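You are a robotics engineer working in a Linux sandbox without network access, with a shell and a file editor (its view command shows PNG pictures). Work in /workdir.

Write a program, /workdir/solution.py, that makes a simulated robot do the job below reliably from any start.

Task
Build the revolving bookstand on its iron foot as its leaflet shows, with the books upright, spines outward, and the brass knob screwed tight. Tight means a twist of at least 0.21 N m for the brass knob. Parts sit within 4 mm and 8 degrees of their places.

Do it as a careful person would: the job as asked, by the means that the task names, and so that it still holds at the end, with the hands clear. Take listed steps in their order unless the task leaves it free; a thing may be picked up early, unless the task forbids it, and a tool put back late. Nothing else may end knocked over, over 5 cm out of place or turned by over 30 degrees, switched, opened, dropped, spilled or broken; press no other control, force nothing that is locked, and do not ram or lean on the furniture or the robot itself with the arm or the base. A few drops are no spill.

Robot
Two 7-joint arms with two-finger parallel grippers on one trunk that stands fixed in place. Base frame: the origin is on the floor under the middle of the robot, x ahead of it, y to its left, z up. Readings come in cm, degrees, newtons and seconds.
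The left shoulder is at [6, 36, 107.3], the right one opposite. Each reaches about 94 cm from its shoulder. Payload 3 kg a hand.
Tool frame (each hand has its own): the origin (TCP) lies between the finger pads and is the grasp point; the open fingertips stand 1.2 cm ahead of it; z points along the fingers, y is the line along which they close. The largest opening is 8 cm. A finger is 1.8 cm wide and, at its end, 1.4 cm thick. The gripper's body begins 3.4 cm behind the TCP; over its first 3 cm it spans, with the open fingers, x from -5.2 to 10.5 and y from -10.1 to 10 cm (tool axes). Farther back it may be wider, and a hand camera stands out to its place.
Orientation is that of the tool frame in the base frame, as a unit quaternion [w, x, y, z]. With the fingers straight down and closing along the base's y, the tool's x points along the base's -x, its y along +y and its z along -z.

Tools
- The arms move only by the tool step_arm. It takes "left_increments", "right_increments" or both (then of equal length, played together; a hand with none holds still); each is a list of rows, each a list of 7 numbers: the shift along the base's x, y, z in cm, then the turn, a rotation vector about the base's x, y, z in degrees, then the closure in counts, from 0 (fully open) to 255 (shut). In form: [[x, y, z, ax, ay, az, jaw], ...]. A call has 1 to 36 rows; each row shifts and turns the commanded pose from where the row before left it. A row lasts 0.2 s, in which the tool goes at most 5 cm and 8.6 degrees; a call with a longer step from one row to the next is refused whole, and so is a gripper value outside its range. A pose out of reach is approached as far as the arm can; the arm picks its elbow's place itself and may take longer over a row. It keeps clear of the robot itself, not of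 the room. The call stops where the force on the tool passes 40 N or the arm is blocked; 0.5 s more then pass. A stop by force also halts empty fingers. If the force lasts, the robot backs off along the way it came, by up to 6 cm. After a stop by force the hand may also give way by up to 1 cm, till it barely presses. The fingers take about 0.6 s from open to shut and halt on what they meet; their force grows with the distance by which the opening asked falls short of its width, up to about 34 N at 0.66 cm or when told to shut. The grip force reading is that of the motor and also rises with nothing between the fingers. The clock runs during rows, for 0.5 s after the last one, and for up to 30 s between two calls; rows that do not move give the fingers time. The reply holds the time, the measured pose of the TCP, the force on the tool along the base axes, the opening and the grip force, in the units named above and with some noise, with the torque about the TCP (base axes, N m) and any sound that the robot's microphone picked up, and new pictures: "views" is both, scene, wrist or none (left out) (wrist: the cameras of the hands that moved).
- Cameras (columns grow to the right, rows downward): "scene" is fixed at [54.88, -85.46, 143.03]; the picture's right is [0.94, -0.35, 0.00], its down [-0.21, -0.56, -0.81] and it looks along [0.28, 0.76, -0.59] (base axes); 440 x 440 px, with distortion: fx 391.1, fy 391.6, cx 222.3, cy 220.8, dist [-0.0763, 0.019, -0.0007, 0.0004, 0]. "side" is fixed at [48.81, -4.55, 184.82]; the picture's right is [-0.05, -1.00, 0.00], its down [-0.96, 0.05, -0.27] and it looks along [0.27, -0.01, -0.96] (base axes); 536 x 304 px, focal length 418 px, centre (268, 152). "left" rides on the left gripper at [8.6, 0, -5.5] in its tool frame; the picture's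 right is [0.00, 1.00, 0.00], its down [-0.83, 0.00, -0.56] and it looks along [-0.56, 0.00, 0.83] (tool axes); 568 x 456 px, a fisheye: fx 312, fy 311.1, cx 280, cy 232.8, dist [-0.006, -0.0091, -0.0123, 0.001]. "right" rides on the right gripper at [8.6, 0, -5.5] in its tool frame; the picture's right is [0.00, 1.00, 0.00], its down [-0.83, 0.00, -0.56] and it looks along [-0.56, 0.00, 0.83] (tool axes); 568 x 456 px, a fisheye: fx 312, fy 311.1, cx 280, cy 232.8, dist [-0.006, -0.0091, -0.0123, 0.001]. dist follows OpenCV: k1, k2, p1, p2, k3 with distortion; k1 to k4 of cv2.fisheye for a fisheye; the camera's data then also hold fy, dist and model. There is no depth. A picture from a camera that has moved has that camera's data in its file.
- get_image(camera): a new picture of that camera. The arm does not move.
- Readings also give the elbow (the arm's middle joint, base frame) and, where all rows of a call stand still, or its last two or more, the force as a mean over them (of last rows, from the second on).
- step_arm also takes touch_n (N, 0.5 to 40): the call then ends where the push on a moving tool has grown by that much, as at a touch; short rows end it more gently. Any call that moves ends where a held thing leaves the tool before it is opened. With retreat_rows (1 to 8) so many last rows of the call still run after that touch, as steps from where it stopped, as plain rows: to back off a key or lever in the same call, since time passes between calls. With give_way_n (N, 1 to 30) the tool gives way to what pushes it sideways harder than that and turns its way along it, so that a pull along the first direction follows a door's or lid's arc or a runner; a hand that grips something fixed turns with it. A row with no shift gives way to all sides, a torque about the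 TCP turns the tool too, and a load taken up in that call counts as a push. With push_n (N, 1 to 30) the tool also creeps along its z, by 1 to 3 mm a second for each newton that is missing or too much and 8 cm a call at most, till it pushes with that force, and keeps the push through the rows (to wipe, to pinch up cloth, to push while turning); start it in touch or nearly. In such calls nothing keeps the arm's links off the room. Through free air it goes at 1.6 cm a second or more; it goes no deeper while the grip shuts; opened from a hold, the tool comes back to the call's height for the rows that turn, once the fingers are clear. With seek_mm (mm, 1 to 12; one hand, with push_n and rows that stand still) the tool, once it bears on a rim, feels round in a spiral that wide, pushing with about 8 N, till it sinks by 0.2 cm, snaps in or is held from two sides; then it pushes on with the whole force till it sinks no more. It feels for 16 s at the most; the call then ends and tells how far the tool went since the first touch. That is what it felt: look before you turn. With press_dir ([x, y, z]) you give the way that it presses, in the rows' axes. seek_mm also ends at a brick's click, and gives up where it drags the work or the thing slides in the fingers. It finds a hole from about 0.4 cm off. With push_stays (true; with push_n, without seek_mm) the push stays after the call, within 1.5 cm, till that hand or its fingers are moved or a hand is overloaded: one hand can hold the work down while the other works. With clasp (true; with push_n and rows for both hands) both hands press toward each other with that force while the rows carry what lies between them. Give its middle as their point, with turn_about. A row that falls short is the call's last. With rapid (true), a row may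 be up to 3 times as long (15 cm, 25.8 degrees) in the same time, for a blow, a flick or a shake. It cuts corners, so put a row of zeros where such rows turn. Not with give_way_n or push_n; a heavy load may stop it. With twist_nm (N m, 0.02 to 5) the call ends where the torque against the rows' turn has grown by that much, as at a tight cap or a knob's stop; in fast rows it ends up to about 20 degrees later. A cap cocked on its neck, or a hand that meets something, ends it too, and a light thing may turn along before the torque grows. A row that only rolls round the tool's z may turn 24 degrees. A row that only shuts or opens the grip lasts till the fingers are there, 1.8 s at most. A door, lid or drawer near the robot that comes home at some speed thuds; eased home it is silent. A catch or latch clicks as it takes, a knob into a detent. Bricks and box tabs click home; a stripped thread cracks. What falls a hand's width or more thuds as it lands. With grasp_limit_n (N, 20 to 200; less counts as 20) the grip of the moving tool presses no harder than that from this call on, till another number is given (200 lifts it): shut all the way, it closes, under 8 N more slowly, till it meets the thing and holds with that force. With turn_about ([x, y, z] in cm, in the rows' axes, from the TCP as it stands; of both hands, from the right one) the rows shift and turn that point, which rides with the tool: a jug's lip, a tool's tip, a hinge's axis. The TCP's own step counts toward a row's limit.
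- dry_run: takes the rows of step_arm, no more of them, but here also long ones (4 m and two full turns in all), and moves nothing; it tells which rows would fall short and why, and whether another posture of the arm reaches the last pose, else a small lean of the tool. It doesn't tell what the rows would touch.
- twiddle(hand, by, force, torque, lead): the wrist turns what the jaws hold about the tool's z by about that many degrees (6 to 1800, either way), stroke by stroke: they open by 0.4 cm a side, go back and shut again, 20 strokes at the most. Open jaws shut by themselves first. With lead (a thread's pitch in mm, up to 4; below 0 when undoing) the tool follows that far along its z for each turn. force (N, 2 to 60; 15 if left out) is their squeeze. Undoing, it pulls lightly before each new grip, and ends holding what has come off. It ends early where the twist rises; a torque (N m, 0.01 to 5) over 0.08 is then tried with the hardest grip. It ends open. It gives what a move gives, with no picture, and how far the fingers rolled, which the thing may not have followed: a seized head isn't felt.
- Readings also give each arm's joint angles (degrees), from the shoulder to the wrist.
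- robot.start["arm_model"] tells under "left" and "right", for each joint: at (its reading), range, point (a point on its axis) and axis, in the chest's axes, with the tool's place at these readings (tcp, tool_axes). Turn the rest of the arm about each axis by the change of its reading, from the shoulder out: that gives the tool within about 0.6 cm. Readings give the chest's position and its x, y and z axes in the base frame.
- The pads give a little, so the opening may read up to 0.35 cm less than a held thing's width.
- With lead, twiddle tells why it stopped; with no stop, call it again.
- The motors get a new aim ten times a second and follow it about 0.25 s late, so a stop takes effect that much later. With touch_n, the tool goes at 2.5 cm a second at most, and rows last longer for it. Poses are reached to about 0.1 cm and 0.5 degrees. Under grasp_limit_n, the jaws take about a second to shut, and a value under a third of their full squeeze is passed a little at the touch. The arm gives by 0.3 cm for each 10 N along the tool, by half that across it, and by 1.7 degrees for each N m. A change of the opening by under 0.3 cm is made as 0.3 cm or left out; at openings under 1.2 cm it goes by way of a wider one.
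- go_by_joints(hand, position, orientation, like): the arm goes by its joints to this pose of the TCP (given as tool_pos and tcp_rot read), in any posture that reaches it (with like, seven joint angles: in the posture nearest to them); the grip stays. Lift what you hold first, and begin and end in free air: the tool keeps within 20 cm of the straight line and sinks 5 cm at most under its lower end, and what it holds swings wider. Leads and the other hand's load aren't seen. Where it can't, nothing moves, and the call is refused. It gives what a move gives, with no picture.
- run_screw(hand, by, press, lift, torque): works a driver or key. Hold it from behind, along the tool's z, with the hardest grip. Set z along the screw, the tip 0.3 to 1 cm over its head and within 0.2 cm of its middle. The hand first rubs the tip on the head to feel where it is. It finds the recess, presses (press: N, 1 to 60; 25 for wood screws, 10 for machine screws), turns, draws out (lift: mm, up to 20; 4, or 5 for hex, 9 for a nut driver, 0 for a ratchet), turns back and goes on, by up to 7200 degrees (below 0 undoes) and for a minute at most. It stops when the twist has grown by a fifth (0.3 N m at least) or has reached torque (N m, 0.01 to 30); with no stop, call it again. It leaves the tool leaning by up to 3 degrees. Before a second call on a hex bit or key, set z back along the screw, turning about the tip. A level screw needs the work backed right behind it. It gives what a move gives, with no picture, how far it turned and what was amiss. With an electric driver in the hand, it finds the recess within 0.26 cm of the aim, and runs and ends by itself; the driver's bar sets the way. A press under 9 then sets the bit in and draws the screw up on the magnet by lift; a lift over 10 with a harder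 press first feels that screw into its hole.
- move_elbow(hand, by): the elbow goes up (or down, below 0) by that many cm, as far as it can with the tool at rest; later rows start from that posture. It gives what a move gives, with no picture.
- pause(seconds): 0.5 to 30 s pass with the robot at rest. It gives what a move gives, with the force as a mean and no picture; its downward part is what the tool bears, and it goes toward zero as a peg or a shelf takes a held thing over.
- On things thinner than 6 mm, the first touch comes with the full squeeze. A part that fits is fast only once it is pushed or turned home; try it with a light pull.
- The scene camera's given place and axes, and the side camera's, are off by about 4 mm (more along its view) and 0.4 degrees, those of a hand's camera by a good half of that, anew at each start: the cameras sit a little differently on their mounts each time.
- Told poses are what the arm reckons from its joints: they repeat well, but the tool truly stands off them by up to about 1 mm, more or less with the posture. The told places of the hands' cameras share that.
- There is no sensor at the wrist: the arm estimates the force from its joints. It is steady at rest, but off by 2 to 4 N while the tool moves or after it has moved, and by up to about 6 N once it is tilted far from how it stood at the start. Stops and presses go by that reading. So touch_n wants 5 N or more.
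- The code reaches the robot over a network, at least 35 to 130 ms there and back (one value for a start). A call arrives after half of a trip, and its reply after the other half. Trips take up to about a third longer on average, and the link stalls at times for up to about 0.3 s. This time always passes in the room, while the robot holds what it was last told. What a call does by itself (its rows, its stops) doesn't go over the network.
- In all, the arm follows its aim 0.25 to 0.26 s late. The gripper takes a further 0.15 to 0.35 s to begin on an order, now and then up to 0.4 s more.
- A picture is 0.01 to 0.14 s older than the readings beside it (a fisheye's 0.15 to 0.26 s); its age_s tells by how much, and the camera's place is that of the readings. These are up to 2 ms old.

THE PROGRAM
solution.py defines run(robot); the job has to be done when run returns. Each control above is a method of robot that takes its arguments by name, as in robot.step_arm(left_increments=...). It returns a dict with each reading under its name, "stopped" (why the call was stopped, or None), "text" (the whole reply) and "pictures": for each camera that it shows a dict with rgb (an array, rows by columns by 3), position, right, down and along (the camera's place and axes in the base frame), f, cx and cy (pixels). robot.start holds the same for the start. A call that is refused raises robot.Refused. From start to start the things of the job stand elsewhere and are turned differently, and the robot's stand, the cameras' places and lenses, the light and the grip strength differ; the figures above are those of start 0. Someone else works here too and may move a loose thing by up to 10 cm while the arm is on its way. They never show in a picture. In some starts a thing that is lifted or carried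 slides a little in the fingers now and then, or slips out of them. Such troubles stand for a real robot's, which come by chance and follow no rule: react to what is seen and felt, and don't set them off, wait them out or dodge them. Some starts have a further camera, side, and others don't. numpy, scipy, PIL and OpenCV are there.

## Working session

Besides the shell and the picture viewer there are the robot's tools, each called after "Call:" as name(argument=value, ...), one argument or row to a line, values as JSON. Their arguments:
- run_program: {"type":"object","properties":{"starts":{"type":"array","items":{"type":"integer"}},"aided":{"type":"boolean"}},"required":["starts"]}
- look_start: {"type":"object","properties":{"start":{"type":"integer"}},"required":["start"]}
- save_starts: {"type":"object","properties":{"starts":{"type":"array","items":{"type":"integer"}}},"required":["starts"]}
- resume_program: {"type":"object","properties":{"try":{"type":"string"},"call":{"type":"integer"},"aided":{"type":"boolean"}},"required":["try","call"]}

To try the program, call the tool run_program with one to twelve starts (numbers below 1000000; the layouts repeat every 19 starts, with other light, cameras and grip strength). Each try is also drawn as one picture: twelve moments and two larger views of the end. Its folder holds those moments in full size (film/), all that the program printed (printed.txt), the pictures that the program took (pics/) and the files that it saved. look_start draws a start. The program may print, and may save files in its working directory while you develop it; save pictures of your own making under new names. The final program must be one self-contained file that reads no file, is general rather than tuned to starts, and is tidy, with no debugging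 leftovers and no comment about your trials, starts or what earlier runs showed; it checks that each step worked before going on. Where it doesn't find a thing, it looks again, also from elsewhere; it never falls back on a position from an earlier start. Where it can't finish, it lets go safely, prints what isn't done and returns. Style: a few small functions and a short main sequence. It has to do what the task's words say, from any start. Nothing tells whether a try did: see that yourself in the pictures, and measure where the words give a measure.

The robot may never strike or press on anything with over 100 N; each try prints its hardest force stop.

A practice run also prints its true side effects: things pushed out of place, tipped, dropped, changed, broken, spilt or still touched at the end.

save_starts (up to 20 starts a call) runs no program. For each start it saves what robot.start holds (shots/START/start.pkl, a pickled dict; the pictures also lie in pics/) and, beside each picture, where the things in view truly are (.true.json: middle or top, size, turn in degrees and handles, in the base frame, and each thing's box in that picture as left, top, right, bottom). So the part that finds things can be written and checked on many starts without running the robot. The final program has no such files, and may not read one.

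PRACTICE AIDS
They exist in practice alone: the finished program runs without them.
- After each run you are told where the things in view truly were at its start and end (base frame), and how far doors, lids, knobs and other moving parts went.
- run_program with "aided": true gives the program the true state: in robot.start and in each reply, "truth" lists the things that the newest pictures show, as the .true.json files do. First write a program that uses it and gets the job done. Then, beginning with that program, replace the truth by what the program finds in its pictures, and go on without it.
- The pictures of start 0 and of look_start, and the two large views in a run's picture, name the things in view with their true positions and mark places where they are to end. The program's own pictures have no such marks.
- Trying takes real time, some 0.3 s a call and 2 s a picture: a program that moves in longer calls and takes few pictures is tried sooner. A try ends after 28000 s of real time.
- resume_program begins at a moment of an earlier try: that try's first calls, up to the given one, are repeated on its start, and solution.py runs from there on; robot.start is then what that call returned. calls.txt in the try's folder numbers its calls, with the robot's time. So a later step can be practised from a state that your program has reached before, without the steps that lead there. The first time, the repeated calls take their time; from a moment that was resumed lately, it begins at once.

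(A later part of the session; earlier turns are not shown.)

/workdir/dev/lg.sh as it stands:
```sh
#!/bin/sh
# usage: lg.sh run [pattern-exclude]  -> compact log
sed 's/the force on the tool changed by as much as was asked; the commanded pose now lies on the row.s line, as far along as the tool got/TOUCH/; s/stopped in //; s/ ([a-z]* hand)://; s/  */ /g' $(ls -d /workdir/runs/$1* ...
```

```bash
cd /workdir && W=150 sh dev/lg.sh 032 | grep -v -E "look_at_load|steer|pick"
```

```text
 0 c0 follow left blue book SPIN 30 cost 4.7 [69.05 25.87 74.90 y-102.5 t0.0] -> [77.12 1.30 78.30 y70.9 t0.0]
 0 c0 turn_stand 
 432 c4 -> confirm shelf [74.12 -4.26 76.90 y-49.1 t0.0] s0.75/100 T[ 0.02 -0.06 -0.03]
 440 c9 -> turn_stand 30 shelf [74.02 -4.22 76.90 y-23.0 t0.0] s0.65/96 T[ 0.02 -0.02 -0.03]
 440 c9 follow left blue book PLACE cost 0.0 [69.05 25.87 74.90 y-102.5 t0.0] -> [77.37 1.04 78.30 y67.0 t0.0]
 454 c14 -> confirm blue book [69.01 25.94 74.90 y-102.9 t0.0] s0.74/35 T[0. 0.04 0. ]
 466 c19 slide_in 
 466 c20 -> sight shelf [74.10 -4.23 76.90 y-23.3 t0.0] s0.66/24 T[ 0.1 -0.03 -0.03] | rel [6.56 0.18 0.23 y1.0 t0.2]
 477 c29 -> confirm blue book [77.34 0.89 78.30 y66.1 t0.0] s0.69/35 T[-0.06 -0.21 -0. ]
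 477 c29 push_home 
 486 c35 -> confirm blue book [76.57 -0.83 78.30 y66.9 t0.0] s0.61/17 T[-0.03 -0.13 -0. ]
 486 c35 follow right blue book SPIN 60 cost 5.7 [72.41 -23.71 74.91 y-28.8 t0.0] -> [73.78 3.21 78.30 y126.8 t0.0]
 486 c35 turn_stand 
 501 c40 -> confirm shelf [74.05 -4.20 76.89 y-22.8 t0.0] s0.71/95 T[ 0.05 -0. -0.03]
 510 c45 -> turn_stand 60 shelf [74.08 -4.22 76.89 y33.0 t0.0] s0.64/106 T[-0.02 0.08 -0.03]
 510 c45 follow right blue book PLACE cost 0.4 [72.41 -23.71 74.91 y-28.8 t0.0] -> [74.29 3.24 78.29 y123.0 t0.0]
 518 c49 -> confirm blue book [72.41 -23.74 74.91 y-28.3 t0.0] s0.75/35 T[ 0.01 -0.03 0.01]
 536 c56 slide_in 
 536 c57 -> sight shelf [74.15 -4.23 76.89 y33.2 t0.0] s0.89/25 T[ 0.05 0.07 -0.03] | rel [6.70 -0.05 0.26 y-0.6 t0.1]
 546 c65 -> confirm blue book [74.31 3.26 78.29 y123.1 t0.0] s0.68/35 T[ 0.1 0.06 -0.01]
 546 c65 push_home 
 556 c71 -> confirm blue book [75.40 1.57 78.29 y123.0 t0.0] s0.81/17 T[-0. -0.03 -0.01]
 556 c71 follow right red book SPIN 75 cost 6.0 [60.67 -32.78 74.90 y179.3 t0.0] -> [73.20 1.93 78.29 y108.0 t0.0]
 556 c71 turn_stand 
 566 c75 -> confirm shelf [74.07 -4.25 76.89 y33.1 t0.0] s0.71/90 T[-0.03 0.05 -0.03]
 575 c80 -> turn_stand 75 shelf [74.08 -4.30 76.89 y103.7 t0.0] s0.72/82 T[-0.02 -0.01 -0.03]
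 575 c80 follow right red book SPIN 15 cost 4.6 [60.67 -32.78 74.90 y179.3 t0.0] -> [72.03 1.58 78.29 y118.7 t0.0]
 575 c80 turn_stand 
 580 c84 -> confirm shelf [74.08 -4.30 76.89 y103.7 t0.0] s0.80/87 T[-0.02 -0.01 -0.03]
 587 c89 -> turn_stand 15 shelf [74.08 -4.28 76.89 y115.5 t0.0] s0.74/84 T[-0.02 0.01 -0.03]
 587 c89 follow right red book SPIN 30 cost 4.8 [60.67 -32.78 74.90 y179.3 t0.0] -> [69.60 0.05 78.29 y145.5 t0.0]
 587 c89 turn_stand 
 594 c93 -> confirm shelf [74.04 -4.26 76.89 y115.3 t0.1] s0.81/82 T[-0.07 0.04 -0.03]
 602 c98 -> turn_stand 30 shelf [73.98 -4.24 76.89 y142.1 t0.1] s0.73/81 T[-0.02 -0.04 -0.04]
 602 c98 follow right red book SPIN -30 cost 5.0 [60.67 -32.78 74.90 y179.3 t0.0] -> [72.63 1.85 78.29 y112.1 t0.1]
 602 c98 turn_stand 
 607 c102 -> confirm shelf [74.00 -4.24 76.89 y142.2 t0.1] s0.85/82 T[-0. -0.04 -0.04]
 615 c107 -> turn_stand -30 shelf [74.08 -4.23 76.89 y112.5 t0.1] s0.44/81 T[-0.13 -0.04 -0.04]
 615 c107 follow right red book SPIN 15 cost 4.6 [60.67 -32.78 74.90 y179.3 t0.0] -> [71.15 1.27 78.29 y127.5 t0.1]
 615 c107 turn_stand 
 619 c111 -> confirm shelf [74.09 -4.23 76.89 y113.5 t0.1] s0.44/80 T[-0.12 -0.03 -0.04]
 626 c116 -> turn_stand 15 shelf [73.98 -4.10 76.89 y123.9 t0.1] s0.70/84 T[-0.03 0.09 -0.04]
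 626 c116 follow right red book PLACE cost 0.3 [60.67 -32.78 74.90 y179.3 t0.0] -> [71.40 1.58 78.29 y123.9 t0.1]
 635 c120 -> confirm red book [60.61 -32.74 74.90 y-179.8 t0.0] s0.75/35 T[0.01 0.06 0. ]
 649 c126 slide_in 
 649 c127 -> sight shelf [74.06 -4.19 76.89 y123.5 t0.1] s0.84/21 T[ 0.05 0. -0.04] | rel [6.90 0.07 0.33 y0.3 t0.1]
 656 c133 -> confirm red book [71.53 1.55 78.29 y123.8 t0.1] s0.69/35 T[ 0.02 0.04 -0.01]
 656 c133 push_home 
 666 c139 -> confirm red book [72.66 -0.12 78.29 y123.7 t0.1] s0.67/16 T[ 0.05 -0.02 -0.01]
 666 c139 follow right red book PLACE cost 1.0 [60.03 12.12 74.90 y-58.7 t0.0] -> [74.18 3.29 78.29 y123.7 t0.1]
 675 c143 -> confirm red book [59.98 12.08 74.90 y-58.7 t0.0] s0.72/35 T[-0.02 -0.02 -0. ]
 688 c149 slide_in 
 688 c150 -> sight shelf [74.09 -4.17 76.89 y123.5 t0.1] s0.80/20 T[ 0.08 0.02 -0.04] | rel [6.66 -0.04 0.29 y0.3 t0.7]
 698 c158 -> confirm red book [74.11 3.29 78.29 y123.1 t0.1] s0.67/35 T[ 0.01 0.09 -0.01]
 698 c158 push_home 
 708 c164 -> confirm red book [75.22 1.60 78.29 y123.5 t0.1] s0.72/17 T[ 0.02 -0. -0.01]
 708 c164 follow right green book SPIN 75 cost 6.0 [65.18 -41.64 74.90 y138.7 t0.0] -> [73.10 1.97 78.29 y108.5 t0.1]
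 708 c164 turn_stand 
 718 c168 -> confirm shelf [74.02 -4.22 76.89 y123.6 t0.1] s0.82/72 T[ 0.01 -0.03 -0.04]
 728 c173 -> turn_stand 75 shelf [74.06 -4.30 76.88 y-165.2 t0.1] s0.77/69 T[-0.04 -0. -0.04]
 728 c173 follow right green book SPIN 15 cost 4.6 [65.18 -41.64 74.90 y138.7 t0.0] -> [71.90 1.55 78.29 y119.8 t0.1]
 728 c173 turn_stand 
 732 c177 -> confirm shelf [74.07 -4.31 76.88 y-165.1 t0.1] s0.82/73 T[-0.03 -0.02 -0.04]
 739 c182 -> turn_stand 15 shelf [74.09 -4.32 76.88 y-152.7 t0.1] s0.79/70 T[-0.02 -0.02 -0.04]
 739 c182 follow right green book PLACE cost 0.3 [65.18 -41.64 74.90 y138.7 t0.0] -> [72.18 1.62 78.29 y117.3 t0.1]
 751 c187 -> confirm green book [65.18 -41.61 74.90 y138.9 t0.0] s0.72/35 
 766 c193 slide_in 
 766 c194 -> sight shelf [74.09 -4.29 76.88 y-152.9 t0.1] s0.80/21 T[-0.02 -0. -0.04] | rel [6.73 0.10 0.31 y0.1 t0.7]
 776 c203 -> confirm green book [72.15 1.77 78.29 y117.0 t0.1] s0.70/35 
 776 c203 push_home 
 786 c209 -> confirm green book [73.06 -0.10 78.29 y117.3 t0.1] s0.56/17 
 786 c209 follow left green book ASIDE cost 12.6 [57.77 1.27 74.90 y-142.7 t0.0] -> [68.00 13.50 74.90 y60.0 t0.0]
 806 c214 -> confirm green book [57.75 1.28 74.90 y-143.2 t0.0] s0.64/35 
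 819 c219 set_down 
 824 c225 -> confirm green book [68.06 13.52 74.90 y59.8 t0.0] s0.69/35 
 824 c225 follow left green book PLACE cost 0.0 [68.06 13.52 74.90 y59.8 t0.0] -> [75.07 3.10 78.29 y117.3 t0.1]
 833 c229 -> confirm green book [68.04 13.39 74.90 y60.1 t0.0] s0.70/35 
 843 c235 slide_in 
 843 c236 -> sight shelf [74.15 -4.29 76.88 y-152.8 t0.1] s0.75/21 T[ 0.05 -0. -0.04] | rel [6.59 0.14 0.28 y-0.3 t0.0]
 851 c242 -> confirm green book [75.20 2.96 78.29 y119.2 t0.1] s0.66/35 
 851 c242 push_home 
 860 c248 -> confirm green book [75.92 1.75 78.29 y117.0 t0.1] s0.66/17 
 860 c248 follow right yellow book SPIN -75 cost 5.7 [57.64 -6.24 74.90 y47.2 t0.0] -> [77.59 -9.67 78.28 y-48.0 t0.1]
 860 c248 turn_stand 
 881 c254 -> confirm shelf [74.14 -4.37 76.88 y-152.7 t0.1] s0.58/58 T[ 0.04 -0.07 -0.04]
 891 c259 -> turn_stand -75 shelf [74.09 -4.20 76.88 y137.4 t0.1] s0.56/61 T[-0.01 -0.11 -0.04]
 891 c259 follow right yellow book SPIN -15 cost 4.4 [57.64 -6.24 74.90 y47.2 t0.0] -> [76.52 -9.95 78.28 y-57.6 t0.1]
 891 c259 turn_stand 
 896 c263 -> confirm shelf [74.07 -4.15 76.88 y137.8 t0.1] s0.79/59 T[-0.04 -0.05 -0.04]
 903 c268 -> turn_stand -15 shelf [74.09 -4.15 76.88 y127.8 t0.1] s0.73/60 T[-0.02 -0.06 -0.04]
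 903 c268 follow right yellow book SPIN -15 cost 4.4 [70.34 -32.34 74.90 y92.7 t0.0] -> [75.52 -10.22 78.27 y-67.2 t0.1]
 903 c268 turn_stand 
 910 c272 -> confirm shelf [74.11 -4.15 76.88 y127.4 t0.1] s0.72/50 T[ 0. -0.06 -0.05]
 917 c277 -> turn_stand -15 shelf [74.04 -4.21 76.88 y116.4 t0.1] s0.61/68 T[ 0.04 -0.02 -0.05]
 917 c277 follow right yellow book PLACE cost 0.0 [57.64 -6.24 74.90 y47.2 t0.0] -> [75.85 -10.18 78.27 y-63.6 t0.1]
 922 c281 -> confirm yellow book [57.63 -6.24 74.90 y47.3 t0.0] s0.67/35 T[ 0.03 -0.04 -0. ]
 934 c287 slide_in 
 934 c288 -> sight shelf [74.00 -4.22 76.88 y116.5 t0.1] s0.69/21 T[-0. -0.03 -0.05] | rel [6.73 0.00 0.30 y-0.5 t0.2]
 945 c297 -> confirm yellow book [75.91 -10.24 78.27 y-63.3 t0.1] s0.75/35 T[ 0.01 -0.04 -0.03]
 945 c297 push_home 
 954 c303 -> confirm yellow book [75.12 -8.73 78.27 y-63.2 t0.1] s0.52/17 T[ 0.11 -0.24 -0.03]
 954 c303 follow right yellow book ASIDE cost 30.8 [70.34 -32.34 74.90 y92.7 t0.0] -> [68.00 -32.25 74.90 y-0.0 t0.0]
 965 c307 -> confirm yellow book [70.26 -32.36 74.90 y93.0 t0.0] s0.66/35 T[-0.04 -0.06 0. ]
 975 c312 set_down 
 980 c318 -> confirm yellow book [67.95 -32.18 74.90 y0.1 t0.0] s0.72/35 T[-0.05 0.02 -0. ]
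 980 c318 follow right yellow book ASIDE cost 30.0 [67.95 -32.18 74.90 y0.1 t0.0] -> [68.00 -32.25 74.90 y0.0 t0.0]
 988 c322 -> confirm yellow book [67.95 -32.20 74.90 y0.1 t0.0] s0.71/35 T[-0.05 0.01 -0. ]
 996 c327 set_down 
1001 c333 -> confirm yellow book [68.05 -32.20 74.90 y0.5 t0.0] s0.70/35 T[-0.05 0. -0. ]
1001 c333 follow right yellow book ASIDE cost 30.0 [68.05 -32.20 74.90 y0.5 t0.0] -> [68.00 -32.25 74.90 y-0.0 t0.0]
1009 c337 -> confirm yellow book [68.07 -32.16 74.90 y0.6 t0.0] s0.68/35 T[-0.03 0.04 -0. ]
1016 c342 set_down 
1021 c348 -> confirm yellow book [67.93 -32.25 74.90 y-0.9 t0.0] s0.70/35 T[ 0.13 0.05 -0. ]
1021 c348 follow right yellow book ASIDE cost 30.0 [67.93 -32.25 74.90 y-0.9 t0.0] -> [68.00 -32.25 74.90 y0.0 t0.0]
1029 c352 -> confirm yellow book [67.92 -32.25 74.90 y-1.1 t0.0] s0.73/35 T[ 0.12 0.05 -0. ]
1037 c357 set_down 
1042 c363 -> confirm yellow book [67.89 -32.27 74.90 y-0.1 t0.0] s0.74/35 T[ 0.19 0.03 -0. ]
1042 c363 follow right yellow book ASIDE cost 30.0 [67.89 -32.27 74.90 y-0.1 t0.0] -> [68.00 -32.25 74.90 y-0.0 t0.0]
1050 c367 -> confirm yellow book [67.88 -32.28 74.90 y-0.1 t0.0] s0.74/35 T[ 0.18 0.01 -0. ]
1058 c372 set_down 
1063 c378 -> confirm yellow book [67.92 -32.26 74.90 y-0.6 t0.0] s0.72/35 T[ 0.12 0.04 -0. ]
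1063 c378 follow right yellow book ASIDE cost 30.0 [67.92 -32.26 74.90 y-0.6 t0.0] -> [68.00 -32.25 74.90 y-0.0 t0.0]
1072 c382 -> confirm yellow book [67.92 -32.26 74.90 y-0.5 t0.0] s0.74/35 T[ 0.12 0.04 -0. ]
1079 c387 set_down 
1084 c393 -> confirm yellow book [67.70 -32.32 74.90 y1.8 t0.0] s0.54/35 T[-0.1 0.08 -0. ]
1084 c393 follow right yellow book ASIDE cost 30.1 [67.70 -32.32 74.90 y1.8 t0.0] -> [68.00 -32.25 74.90 y0.0 t0.0]
1092 c397 -> confirm yellow book [67.72 -32.42 74.90 y0.4 t0.0] s0.69/35 T[-0.08 -0.02 -0. ]
1100 c402 set_down 
1105 c408 -> confirm yellow book [68.07 -32.29 74.90 y-0.6 t0.0] s0.52/35 T[-0.03 0.11 -0. ]
1105 c408 follow right yellow book ASIDE cost 30.0 [68.07 -32.29 74.90 y-0.6 t0.0] -> [68.00 -32.25 74.90 y0.0 t0.0]
1113 c412 -> confirm yellow book [68.22 -32.32 74.90 y0.3 t0.0] s0.72/35 T[ 0.12 0.08 -0. ]
1121 c417 set_down 
1126 c423 -> confirm yellow book [68.00 -32.33 74.90 y-0.4 t0.0] s0.72/35 T[ 0.19 0.07 -0. ]
1126 c423 follow right yellow book ASIDE cost 30.0 [68.00 -32.33 74.90 y-0.4 t0.0] -> [68.00 -32.25 74.90 y0.0 t0.0]
1134 c427 -> confirm yellow book [67.98 -32.29 74.90 y-0.6 t0.0] s0.70/35 T[ 0.18 0.11 -0. ]
1141 c432 set_down 
1147 c438 -> confirm yellow book [67.92 -32.23 74.90 y0.8 t0.0] s0.71/35 T[ 0.12 0.07 -0. ]
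1147 c438 follow right yellow book ASIDE cost 30.0 [67.92 -32.23 74.90 y0.8 t0.0] -> [68.00 -32.25 74.90 y-0.0 t0.0]
1155 c442 -> confirm yellow book [68.00 -32.27 74.90 y-0.2 t0.0] s0.71/35 T[ 0.2 0.03 -0. ]
1162 c447 set_down 
1167 c453 -> confirm yellow book [67.96 -32.25 74.90 y-0.2 t0.0] s0.72/35 T[ 0.16 0.05 -0. ]
1167 c453 follow right yellow book ASIDE cost 30.0 [67.96 -32.25 74.90 y-0.2 t0.0] -> [68.00 -32.25 74.90 y0.0 t0.0]
1176 c457 -> confirm yellow book [67.95 -32.27 74.90 y-0.2 t0.0] s0.74/35 T[ 0.15 0.03 -0. ]
1182 c462 set_down 
1187 c468 -> confirm yellow book [67.97 -32.23 74.90 y0.2 t0.0] s0.70/35 T[-0.03 0.07 -0. ]
1187 c468 follow right yellow book ASIDE cost 30.0 [67.97 -32.23 74.90 y0.2 t0.0] -> [68.00 -32.25 74.90 y-0.0 t0.0]
1196 c472 -> confirm yellow book [68.00 -32.22 74.90 y0.1 t0.0] s0.70/35 T[ 0. 0.08 -0. ]
1204 c477 set_down 
1209 c483 -> confirm yellow book [68.16 -32.33 74.90 y-0.8 t0.0] s0.57/35 T[ 0.16 0.07 -0. ]
1209 c483 follow right yellow book ASIDE cost 30.1 [68.16 -32.33 74.90 y-0.8 t0.0] -> [68.00 -32.25 74.90 y-0.0 t0.0]
1217 c487 -> confirm yellow book [68.16 -32.30 74.90 y-0.7 t0.0] s0.72/35 T[ 0.16 0.1 -0. ]
1224 c492 set_down 
1230 c498 -> confirm yellow book [68.02 -32.24 74.90 y0.3 t0.0] s0.74/35 T[ 0.12 0.06 -0. ]
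1230 c498 follow right yellow book ASIDE cost 30.0 [68.02 -32.24 74.90 y0.3 t0.0] -> [68.00 -32.25 74.90 y-0.0 t0.0]
1238 c502 -> confirm yellow book [67.99 -32.27 74.90 y0.3 t0.0] s0.73/35 T[ 0.09 0.03 -0. ]
1246 c507 set_down 
1251 c513 -> confirm yellow book [67.96 -32.21 74.90 y-0.2 t0.0] s0.72/35 T[ 0.16 0.09 -0. ]
1251 c513 follow right yellow book ASIDE cost 30.0 [67.96 -32.21 74.90 y-0.2 t0.0] -> [68.00 -32.25 74.90 y-0.0 t0.0]
1260 c517 -> confirm yellow book [67.94 -32.17 74.90 y-0.3 t0.0] s0.68/35 T[ 0.14 0.13 -0. ]
1268 c522 set_down 
1273 c528 -> confirm yellow book [68.04 -32.33 74.90 y-0.8 t0.0] s0.53/35 T[ 0.24 0.07 -0. ]
1273 c528 follow right yellow book ASIDE cost 30.0 [68.04 -32.33 74.90 y-0.8 t0.0] -> [68.00 -32.25 74.90 y-0.0 t0.0]
1282 c532 -> confirm yellow book [68.06 -32.33 74.90 y-0.8 t0.0] s0.56/35 T[ 0.26 0.07 -0. ]
1289 c537 set_down 
1294 c543 -> confirm yellow book [68.00 -32.27 74.90 y-0.6 t0.0] s0.54/35 T[ 0.3 0.03 -0. ]
1294 c543 follow right yellow book ASIDE cost 30.0 [68.00 -32.27 74.90 y-0.6 t0.0] -> [68.00 -32.25 74.90 y0.0 t0.0]
1304 c547 -> confirm yellow book [67.98 -32.24 74.90 y-0.6 t0.0] s0.55/35 T[ 0.28 0.06 -0. ]
1311 c552 set_down 
1316 c558 -> confirm yellow book [68.09 -32.32 74.90 y-0.5 t0.0] s0.59/35 T[ 0.29 0.08 -0. ]
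1316 c558 follow right yellow book ASIDE cost 30.0 [68.09 -32.32 74.90 y-0.5 t0.0] -> [68.00 -32.25 74.90 y-0.0 t0.0]
1325 c562 -> confirm yellow book [68.05 -32.33 74.90 y-0.7 t0.0] s0.56/35 T[ 0.25 0.07 -0. ]
1332 c567 set_down 
1337 c573 -> confirm yellow book [68.10 -32.26 74.90 y0.0 t0.0] s0.56/35 T[ 0.3 0.04 -0. ]
1337 c573 follow right yellow book ASIDE cost 30.0 [68.10 -32.26 74.90 y0.0 t0.0] -> [68.00 -32.25 74.90 y0.0 t0.0]
1346 c577 -> confirm yellow book [68.08 -32.23 74.90 y-0.1 t0.0] s0.57/35 T[ 0.28 0.07 -0. ]
1353 c582 set_down 
1358 c588 -> confirm yellow book [68.05 -32.24 74.90 y0.1 t0.0] s0.55/35 T[ 0.25 0.06 -0. ]
1358 c588 follow right yellow book ASIDE cost 30.0 [68.05 -32.24 74.90 y0.1 t0.0] -> [68.00 -32.25 74.90 y0.0 t0.0]
1367 c592 -> confirm yellow book [68.06 -32.26 74.90 y0.1 t0.0] s0.57/35 T[ 0.26 0.04 -0. ]
1374 c597 set_down 
1379 c603 -> confirm yellow book [67.91 -32.24 74.90 y0.2 t0.0] s0.70/35 T[ 0.21 0.06 -0. ]
1379 c603 follow right yellow book ASIDE cost 30.0 [67.91 -32.24 74.90 y0.2 t0.0] -> [68.00 -32.25 74.90 y0.0 t0.0]
1388 c607 -> confirm yellow book [67.85 -32.23 74.90 y0.1 t0.0] s0.70/35 T[ 0.15 0.07 -0. ]
1395 c612 set_down 
1400 c618 -> confirm yellow book [67.94 -32.26 74.90 y-1.1 t0.0] s0.55/35 T[ 0.24 0.04 -0. ]
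1400 c618 follow right yellow book ASIDE cost 30.0 [67.94 -32.26 74.90 y-1.1 t0.0] -> [68.00 -32.25 74.90 y-0.0 t0.0]
1408 c622 -> confirm yellow book [67.97 -32.24 74.90 y-0.8 t0.0] s0.58/35 T[ 0.27 0.06 -0. ]
1416 c627 set_down 
1421 c633 -> confirm yellow book [68.11 -32.30 74.90 y-0.1 t0.0] s0.55/35 T[ 0.31 0.1 -0. ]
1421 c633 follow right yellow book ASIDE cost 30.0 [68.11 -32.30 74.90 y-0.1 t0.0] -> [68.00 -32.25 74.90 y-0.0 t0.0]
< truncated lines 191-612 >
... yellow book [67.91 -32.48 74.90 y-0.3 t0.0] s0.52/35 T[ 0.21 -0.08 -0. ]
3634 c2217 set_down 
3639 c2223 -> confirm yellow book [68.02 -32.47 74.90 y1.2 t0.0] s0.58/35 T[ 0.22 -0.07 -0. ]
3639 c2223 follow right yellow book ASIDE cost 30.0 [68.02 -32.47 74.90 y1.2 t0.0] -> [68.00 -32.50 74.90 y0.0 t0.0]
3648 c2227 -> confirm yellow book [68.06 -32.46 74.90 y1.1 t0.0] s0.56/35 T[ 0.26 -0.06 -0. ]
3655 c2232 set_down 
3660 c2238 -> confirm yellow book [68.04 -32.47 74.90 y-0.2 t0.0] s0.57/35 T[ 0.24 -0.07 -0. ]
3660 c2238 follow right yellow book ASIDE cost 30.0 [68.04 -32.47 74.90 y-0.2 t0.0] -> [68.00 -32.50 74.90 y-0.0 t0.0]
3668 c2242 -> confirm yellow book [68.03 -32.45 74.90 y0.1 t0.0] s0.57/35 T[ 0.23 -0.05 -0. ]
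3675 c2247 set_down 
3680 c2253 -> confirm yellow book [68.06 -32.48 74.90 y1.3 t0.0] s0.58/35 T[ 0.26 -0.08 -0. ]
3680 c2253 follow right yellow book ASIDE cost 30.0 [68.06 -32.48 74.90 y1.3 t0.0] -> [68.00 -32.50 74.90 y-0.0 t0.0]
3689 c2257 -> confirm yellow book [68.08 -32.47 74.90 y1.3 t0.0] s0.58/35 T[ 0.28 -0.07 -0. ]
3696 c2262 set_down 
3701 c2268 -> confirm yellow book [67.98 -32.51 74.90 y0.6 t0.0] s0.60/35 T[ 0.28 -0.01 -0. ]
3701 c2268 follow right yellow book ASIDE cost 30.0 [67.98 -32.51 74.90 y0.6 t0.0] -> [68.00 -32.50 74.90 y-0.0 t0.0]
3710 c2272 -> confirm yellow book [67.96 -32.52 74.90 y0.5 t0.0] s0.57/35 T[ 0.26 -0.02 -0. ]
3717 c2277 set_down 
3722 c2283 -> confirm yellow book [68.02 -32.47 74.90 y0.6 t0.0] s0.57/35 T[ 0.32 -0.07 -0. ]
3722 c2283 follow right yellow book ASIDE cost 30.0 [68.02 -32.47 74.90 y0.6 t0.0] -> [68.00 -32.50 74.90 y-0.0 t0.0]
3731 c2287 -> confirm yellow book [68.00 -32.47 74.90 y0.6 t0.0] s0.57/35 T[ 0.3 -0.07 -0. ]
3738 c2292 set_down 
3743 c2298 -> confirm yellow book [67.98 -32.52 74.90 y0.7 t0.0] s0.54/35 T[ 0.28 -0.02 -0. ]
3743 c2298 follow right yellow book ASIDE cost 30.0 [67.98 -32.52 74.90 y0.7 t0.0] -> [68.00 -32.50 74.90 y0.0 t0.0]
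3752 c2302 -> confirm yellow book [67.95 -32.53 74.90 y0.9 t0.0] s0.56/35 T[ 0.25 -0.03 -0. ]
3759 c2307 set_down 
3764 c2313 -> confirm yellow book [67.92 -32.48 74.90 y1.6 t0.0] s0.56/35 T[ 0.22 -0.08 -0. ]
3764 c2313 follow right yellow book ASIDE cost 30.0 [67.92 -32.48 74.90 y1.6 t0.0] -> [68.00 -32.50 74.90 y-0.0 t0.0]
3773 c2317 -> confirm yellow book [67.89 -32.49 74.90 y1.5 t0.0] s0.56/35 T[ 0.19 -0.08 -0. ]
3780 c2322 set_down 
3785 c2328 -> confirm yellow book [67.94 -32.51 74.90 y-0.1 t0.0] s0.57/35 T[ 0.24 -0.01 -0. ]
3785 c2328 follow right yellow book ASIDE cost 30.0 [67.94 -32.51 74.90 y-0.1 t0.0] -> [68.00 -32.50 74.90 y0.0 t0.0]
3794 c2332 -> confirm yellow book [67.94 -32.50 74.90 y-0.2 t0.0] s0.57/35 T[ 0.24 0. -0. ]
3801 c2337 set_down 
3806 c2343 -> confirm yellow book [67.98 -32.49 74.90 y1.0 t0.0] s0.56/35 T[ 0.28 0.01 -0. ]
3806 c2343 follow right yellow book ASIDE cost 30.0 [67.98 -32.49 74.90 y1.0 t0.0] -> [68.00 -32.50 74.90 y-0.0 t0.0]
3814 c2347 -> confirm yellow book [67.96 -32.52 74.90 y1.3 t0.0] s0.57/35 T[ 0.26 -0.02 -0. ]
3822 c2352 set_down 
3827 c2358 -> confirm yellow book [67.91 -32.47 74.90 y0.4 t0.0] s0.57/35 T[ 0.31 0.03 -0. ]
3827 c2358 follow right yellow book ASIDE cost 30.0 [67.91 -32.47 74.90 y0.4 t0.0] -> [68.00 -32.50 74.90 y-0.0 t0.0]
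3836 c2362 -> confirm yellow book [67.91 -32.46 74.90 y0.4 t0.0] s0.55/35 T[ 0.31 0.04 -0. ]
3843 c2367 set_down 
3848 c2373 -> confirm yellow book [67.91 -32.47 74.90 y0.5 t0.0] s0.56/35 T[ 0.31 -0.07 -0. ]
3848 c2373 follow right yellow book ASIDE cost 30.0 [67.91 -32.47 74.90 y0.5 t0.0] -> [68.00 -32.50 74.90 y0.0 t0.0]
3856 c2377 -> confirm yellow book [67.90 -32.47 74.90 y0.5 t0.0] s0.55/35 T[ 0.3 -0.06 -0. ]
3864 c2382 set_down 
3869 c2388 -> confirm yellow book [68.01 -32.51 74.90 y0.3 t0.0] s0.56/35 T[ 0.31 -0.01 -0. ]
3869 c2388 follow right yellow book ASIDE cost 30.0 [68.01 -32.51 74.90 y0.3 t0.0] -> [68.00 -32.50 74.90 y-0.0 t0.0]
3877 c2392 -> confirm yellow book [67.99 -32.50 74.90 y0.4 t0.0] s0.59/35 T[ 0.29 -0. -0. ]
3885 c2397 set_down 
3890 c2403 -> confirm yellow book [67.98 -32.48 74.90 y-0.2 t0.0] s0.56/35 T[ 0.28 0.02 -0. ]
3890 c2403 follow right yellow book ASIDE cost 30.0 [67.98 -32.48 74.90 y-0.2 t0.0] -> [68.00 -32.50 74.90 y0.0 t0.0]
3899 c2407 -> confirm yellow book [67.97 -32.48 74.90 y-0.1 t0.0] s0.57/35 T[ 0.27 0.02 -0. ]
3906 c2412 set_down 
3911 c2418 -> confirm yellow book [68.08 -32.45 74.90 y1.3 t0.0] s0.57/35 T[ 0.28 -0.05 -0. ]
3911 c2418 follow right yellow book ASIDE cost 30.0 [68.08 -32.45 74.90 y1.3 t0.0] -> [68.00 -32.50 74.90 y-0.0 t0.0]
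3920 c2422 -> confirm yellow book [68.07 -32.44 74.90 y1.2 t0.0] s0.56/35 T[ 0.27 -0.04 -0. ]
3927 c2427 set_down 
3932 c2433 -> confirm yellow book [67.97 -32.51 74.90 y0.2 t0.0] s0.58/35 T[ 0.27 -0.01 -0. ]
3932 c2433 follow right yellow book ASIDE cost 30.0 [67.97 -32.51 74.90 y0.2 t0.0] -> [68.00 -32.50 74.90 y-0.0 t0.0]
3941 c2437 -> confirm yellow book [67.97 -32.49 74.90 y-0.1 t0.0] s0.55/35 T[ 0.27 0.01 -0. ]
3948 c2442 set_down 
3953 c2448 -> confirm yellow book [67.97 -32.49 74.90 y-1.1 t0.0] s0.52/35 T[ 0.27 -0.09 -0. ]
3953 c2448 follow right yellow book ASIDE cost 30.0 [67.97 -32.49 74.90 y-1.1 t0.0] -> [68.00 -32.50 74.90 y0.0 t0.0]
3961 c2452 -> confirm yellow book [67.96 -32.50 74.90 y-0.8 t0.0] s0.53/35 T[ 0.26 -0.1 -0. ]
3969 c2457 set_down 
3974 c2463 -> confirm yellow book [67.86 -32.56 74.90 y-1.4 t0.0] s0.68/35 T[ 0.16 0.04 -0. ]
3974 c2463 follow right yellow book ASIDE cost 30.1 [67.86 -32.56 74.90 y-1.4 t0.0] -> [68.00 -32.50 74.90 y-0.0 t0.0]
3982 c2467 -> confirm yellow book [67.89 -32.55 74.90 y-1.3 t0.0] s0.74/35 T[ 0.19 0.05 -0. ]
3989 c2472 set_down 
3994 c2478 -> confirm yellow book [68.02 -32.57 74.90 y-0.2 t0.0] s0.72/35 T[ 0.12 0.03 -0. ]
3994 c2478 follow right yellow book ASIDE cost 30.0 [68.02 -32.57 74.90 y-0.2 t0.0] -> [68.00 -32.50 74.90 y-0.0 t0.0]
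4003 c2482 -> confirm yellow book [68.01 -32.56 74.90 y-0.2 t0.0] s0.73/35 T[ 0.11 0.04 -0. ]
4010 c2487 set_down 
4013 c2490 * r 4 row 4 TOUCH [70.44, -32.52, 81.93] F [0.8, 1.1, 0.9] o 3.0
4015 c2493 -> confirm yellow book [67.87 -32.50 74.90 y-0.2 t0.0] s0.66/35 T[ 0.17 -0. -0. ]
4015 c2493 follow right yellow book ASIDE cost 30.0 [67.87 -32.50 74.90 y-0.2 t0.0] -> [68.00 -32.50 74.90 y0.0 t0.0]
4024 c2497 -> confirm yellow book [67.83 -32.47 74.90 y-0.4 t0.0] s0.74/35 T[ 0.13 0.03 -0. ]
4031 c2502 set_down 
4036 c2508 -> confirm yellow book [67.93 -32.44 74.90 y2.0 t0.0] s0.59/35 T[ 0.23 -0.04 -0. ]
4036 c2508 follow right yellow book ASIDE cost 30.0 [67.93 -32.44 74.90 y2.0 t0.0] -> [68.00 -32.50 74.90 y0.0 t0.0]
4044 c2512 -> confirm yellow book [67.97 -32.45 74.90 y2.2 t0.0] s0.57/35 T[ 0.27 -0.05 -0. ]
4052 c2517 set_down 
4058 c2523 -> confirm yellow book [67.93 -32.50 74.90 y0.1 t0.0] s0.61/35 T[ 0.13 0. -0. ]
4058 c2523 follow right yellow book ASIDE cost 30.0 [67.93 -32.50 74.90 y0.1 t0.0] -> [68.00 -32.50 74.90 y-0.0 t0.0]
4066 c2527 -> confirm yellow book [67.89 -32.49 74.90 y-0.4 t0.0] s0.63/35 T[0.09 0.01 0. ]
4074 c2532 set_down 
4079 c2538 -> confirm yellow book [68.00 -32.50 74.90 y0.2 t0.0] s0.73/35 T[-0. -0. -0.]
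4079 c2538 follow right yellow book ASIDE cost 30.0 [68.00 -32.50 74.90 y0.2 t0.0] -> [68.00 -32.50 74.90 y-0.0 t0.0]
4087 c2542 -> confirm yellow book [67.99 -32.51 74.90 y0.2 t0.0] s0.70/35 T[-0.01 -0.01 -0. ]
4094 c2547 set_down 
4099 c2553 -> confirm yellow book [68.01 -32.48 74.90 y0.5 t0.0] s0.66/35 T[-0.09 0.02 -0. ]
4099 c2553 follow right yellow book ASIDE cost 30.0 [68.01 -32.48 74.90 y0.5 t0.0] -> [68.00 -32.50 74.90 y-0.0 t0.0]
4108 c2557 -> confirm yellow book [68.00 -32.49 74.90 y0.5 t0.0] s0.72/35 T[-0.1 0.01 -0. ]
4116 c2562 set_down 
4121 c2568 -> confirm yellow book [68.00 -32.40 74.90 y0.5 t0.0] s0.67/35 T[ 0. -0. -0.]
4121 c2568 follow right yellow book ASIDE cost 30.0 [68.00 -32.40 74.90 y0.5 t0.0] -> [68.00 -32.50 74.90 y0.0 t0.0]
4130 c2572 -> confirm yellow book [68.02 -32.39 74.90 y0.6 t0.0] s0.76/35 T[ 0.02 0.02 -0. ]
4137 c2577 set_down 
4142 c2583 -> confirm yellow book [68.01 -32.47 74.90 y0.6 t0.0] s0.69/35 T[ 0.01 0.03 -0. ]
4142 c2583 follow right yellow book ASIDE cost 30.0 [68.01 -32.47 74.90 y0.6 t0.0] -> [68.00 -32.50 74.90 y-0.0 t0.0]
4150 c2587 -> confirm yellow book [67.98 -32.47 74.90 y0.6 t0.0] s0.64/35 T[-0.02 0.03 -0. ]
4158 c2592 set_down 
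4163 c2598 -> confirm yellow book [67.92 -32.44 74.90 y0.2 t0.0] s0.67/35 T[ 0.02 0.06 -0. ]
4163 c2598 follow right yellow book ASIDE cost 30.0 [67.92 -32.44 74.90 y0.2 t0.0] -> [68.00 -32.50 74.90 y-0.0 t0.0]
4171 c2602 -> confirm yellow book [67.90 -32.44 74.90 y0.2 t0.0] s0.61/35 T[-0. 0.06 -0. ]
4178 c2607 set_down 
4183 c2613 -> confirm yellow book [68.00 -32.43 74.90 y0.0 t0.0] s0.71/35 T[ 0. 0.07 -0. ]
4183 c2613 follow right yellow book ASIDE cost 30.0 [68.00 -32.43 74.90 y0.0 t0.0] -> [68.00 -32.50 74.90 y0.0 t0.0]
4192 c2617 -> confirm yellow book [67.99 -32.45 74.90 y0.1 t0.0] s0.74/35 T[-0.01 0.05 -0. ]
4199 c2622 set_down 
4204 c2628 -> confirm yellow book [67.96 -32.55 74.90 y-0.1 t0.0] s0.67/35 T[-0.04 -0.05 -0. ]
4204 c2628 follow right yellow book ASIDE cost 30.0 [67.96 -32.55 74.90 y-0.1 t0.0] -> [68.00 -32.50 74.90 y-0.0 t0.0]
4213 c2632 -> confirm yellow book [67.96 -32.47 74.90 y0.1 t0.0] s0.66/35 T[-0.04 0.03 -0. ]
4220 c2637 set_down 
4226 c2643 -> confirm yellow book [68.02 -32.44 74.90 y1.2 t0.0] s0.52/35 T[ 0.12 -0.04 -0. ]
4226 c2643 follow right yellow book ASIDE cost 30.0 [68.02 -32.44 74.90 y1.2 t0.0] -> [68.00 -32.50 74.90 y-0.0 t0.0]
4234 c2647 -> confirm yellow book [68.09 -32.41 74.90 y2.3 t0.0] s0.57/35 T[ 0.19 -0.01 -0. ]
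4241 c2652 set_down 
4246 c2658 -> confirm yellow book [67.96 -32.44 74.90 y1.2 t0.0] s0.57/35 T[ 0.26 -0.04 -0. ]
4246 c2658 follow right yellow book ASIDE cost 30.0 [67.96 -32.44 74.90 y1.2 t0.0] -> [68.00 -32.50 74.90 y-0.0 t0.0]
4255 c2662 -> confirm yellow book [68.00 -32.43 74.90 y1.2 t0.0] s0.56/35 T[ 0.3 -0.03 -0. ]
4263 c2667 set_down 
4268 c2673 -> confirm yellow book [68.01 -32.43 74.90 y1.0 t0.0] s0.57/35 T[ 0.21 -0.03 -0. ]
4268 c2673 follow right yellow book ASIDE cost 30.0 [68.01 -32.43 74.90 y1.0 t0.0] -> [68.00 -32.50 74.90 y0.0 t0.0]
4276 c2677 -> confirm yellow book [68.02 -32.42 74.90 y1.2 t0.0] s0.57/35 T[ 0.22 -0.02 -0. ]
4284 c2682 set_down 
4289 c2688 -> confirm yellow book [68.05 -32.50 74.90 y-1.3 t0.0] s0.50/35 T[ 0.25 -0.1 -0. ]
4289 c2688 follow right yellow book ASIDE cost 30.0 [68.05 -32.50 74.90 y-1.3 t0.0] -> [68.00 -32.50 74.90 y-0.0 t0.0]
4298 c2692 -> confirm yellow book [68.02 -32.49 74.90 y-0.8 t0.0] s0.52/35 T[ 0.22 -0.09 -0. ]
4305 c2697 set_down 
4310 c2703 -> confirm yellow book [68.05 -32.47 74.90 y1.3 t0.0] s0.58/35 T[ 0.25 -0.07 -0. ]
4310 c2703 follow right yellow book ASIDE cost 30.0 [68.05 -32.47 74.90 y1.3 t0.0] -> [68.00 -32.50 74.90 y0.0 t0.0]
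4319 c2707 -> confirm yellow book [68.09 -32.44 74.90 y1.1 t0.0] s0.56/35 T[ 0.29 -0.04 -0. ]
4326 c2712 set_down 
4331 c2718 -> confirm yellow book [68.02 -32.47 74.90 y-0.7 t0.0] s0.49/35 T[ 0.22 -0.07 -0. ]
4331 c2718 follow right yellow book ASIDE cost 30.0 [68.02 -32.47 74.90 y-0.7 t0.0] -> [68.00 -32.50 74.90 y0.0 t0.0]
4340 c2722 -> confirm yellow book [67.99 -32.43 74.90 y1.9 t0.0] s0.56/35 T[ 0.19 -0.03 -0. ]
4347 c2727 set_down 
4352 c2733 -> confirm yellow book [68.00 -32.44 74.90 y1.1 t0.0] s0.58/35 T[ 0.2 -0.04 -0. ]
4352 c2733 follow right yellow book ASIDE cost 30.0 [68.00 -32.44 74.90 y1.1 t0.0] -> [68.00 -32.50 74.90 y0.0 t0.0]
4361 c2737 -> confirm yellow book [67.99 -32.42 74.90 y1.3 t0.0] s0.58/35 T[ 0.19 -0.02 -0. ]
4368 c2742 set_down 
4373 c2748 -> confirm yellow book [68.05 -32.49 74.90 y0.4 t0.0] s0.58/35 T[ 0.25 0.01 -0. ]
4373 c2748 follow right yellow book ASIDE cost 30.0 [68.05 -32.49 74.90 y0.4 t0.0] -> [68.00 -32.50 74.90 y0.0 t0.0]
4382 c2752 -> confirm yellow book [68.06 -32.52 74.90 y0.4 t0.0] s0.55/35 T[ 0.26 -0.02 -0. ]
4389 c2757 set_down 
4394 c2763 -> confirm yellow book [67.93 -32.44 74.90 y0.8 t0.0] s0.57/35 T[ 0.23 -0.04 -0. ]
4394 c2763 follow right yellow book ASIDE cost 30.0 [67.93 -32.44 74.90 y0.8 t0.0] -> [68.00 -32.50 74.90 y0.0 t0.0]
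4402 c2767 -> confirm yellow book [67.92 -32.44 74.90 y1.0 t0.0] s0.55/35 T[ 0.22 -0.04 -0. ]
4410 c2772 set_down 
4415 c2778 -> confirm yellow book [67.93 -32.53 74.90 y-0.9 t0.0] s0.51/35 T[ 0.33 -0.13 -0. ]
4415 c2778 follow right yellow book ASIDE cost 30.0 [67.93 -32.53 74.90 y-0.9 t0.0] -> [68.00 -32.50 74.90 y0.0 t0.0]
4423 c2782 -> confirm yellow book [67.88 -32.54 74.90 y-0.7 t0.0] s0.51/35 T[ 0.28 -0.14 -0. ]
4430 c2787 set_down 
4435 c2793 -> confirm yellow book [67.65 -32.43 74.90 y-0.2 t0.0] s0.73/35 T[-0.05 0.07 -0. ]
4435 c2793 follow right yellow book ASIDE cost 30.1 [67.65 -32.43 74.90 y-0.2 t0.0] -> [68.00 -32.50 74.90 y0.0 t0.0]
4444 c2797 -> confirm yellow book [67.65 -32.45 74.90 y-0.2 t0.0] s0.73/35 T[-0.05 0.05 -0. ]
4452 c2802 set_down 
4457 c2808 -> confirm yellow book [68.03 -32.49 74.90 y0.2 t0.0] s0.75/35 T[-0.07 0.01 -0. ]
4457 c2808 follow right yellow book ASIDE cost 30.0 [68.03 -32.49 74.90 y0.2 t0.0] -> [68.00 -32.50 74.90 y-0.0 t0.0]
4466 c2812 -> confirm yellow book [68.03 -32.51 74.90 y0.3 t0.0] s0.71/35 T[-0.07 -0.01 -0. ]
4473 c2817 set_down 
4478 c2823 -> confirm yellow book [67.97 -32.45 74.90 y0.5 t0.0] s0.69/35 T[-0.03 0.05 -0. ]
4478 c2823 follow right yellow book ASIDE cost 30.0 [67.97 -32.45 74.90 y0.5 t0.0] -> [68.00 -32.50 74.90 y0.0 t0.0]
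4487 c2827 -> confirm yellow book [67.99 -32.42 74.90 y0.6 t0.0] s0.71/35 T[-0.01 0.08 -0. ]
4494 c2832 set_down 
4499 c2838 -> confirm yellow book [67.99 -32.46 74.90 y0.4 t0.0] s0.71/35 T[-0.01 0.04 -0. ]
4499 c2838 follow right yellow book ASIDE cost 30.0 [67.99 -32.46 74.90 y0.4 t0.0] -> [68.00 -32.50 74.90 y-0.0 t0.0]
4507 c2842 -> confirm yellow book [68.00 -32.46 74.90 y0.4 t0.0] s0.71/35 T[-0. 0.04 -0. ]
4514 c2847 set_down 
4520 c2853 -> confirm yellow book [67.97 -32.54 74.90 y0.1 t0.0] s0.68/35 T[-0.03 -0.04 -0. ]
4520 c2853 follow right yellow book ASIDE cost 30.0 [67.97 -32.54 74.90 y0.1 t0.0] -> [68.00 -32.50 74.90 y0.0 t0.0]
4528 c2857 -> confirm yellow book [67.96 -32.51 74.90 y0.2 t0.0] s0.67/35 T[-0.04 -0.01 -0. ]
4536 c2862 set_down 
4541 c2868 -> confirm yellow book [67.99 -32.52 74.90 y0.4 t0.0] s0.73/35 T[-0.01 0.08 -0. ]
4541 c2868 follow right yellow book ASIDE cost 30.0 [67.99 -32.52 74.90 y0.4 t0.0] -> [68.00 -32.50 74.90 y-0.0 t0.0]
4549 c2872 -> confirm yellow book [67.95 -32.53 74.90 y0.3 t0.0] s0.71/35 T[-0.05 0.07 -0. ]
4557 c2877 set_down 
4562 c2883 -> confirm yellow book [67.97 -32.42 74.90 y0.5 t0.0] s0.67/35 T[-0.03 0.08 0. ]
4562 c2883 follow right yellow book ASIDE cost 30.0 [67.97 -32.42 74.90 y0.5 t0.0] -> [68.00 -32.50 74.90 y0.0 t0.0]
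4571 c2887 -> confirm yellow book [67.95 -32.44 74.90 y0.5 t0.0] s0.71/35 T[-0.05 0.06 -0. ]
4578 c2892 set_down 
4583 c2898 -> confirm yellow book [68.02 -32.58 74.90 y-0.5 t0.0] s0.67/35 T[ 0.12 0.02 -0. ]
4588 c2899 END cpu 882 pics 755
```

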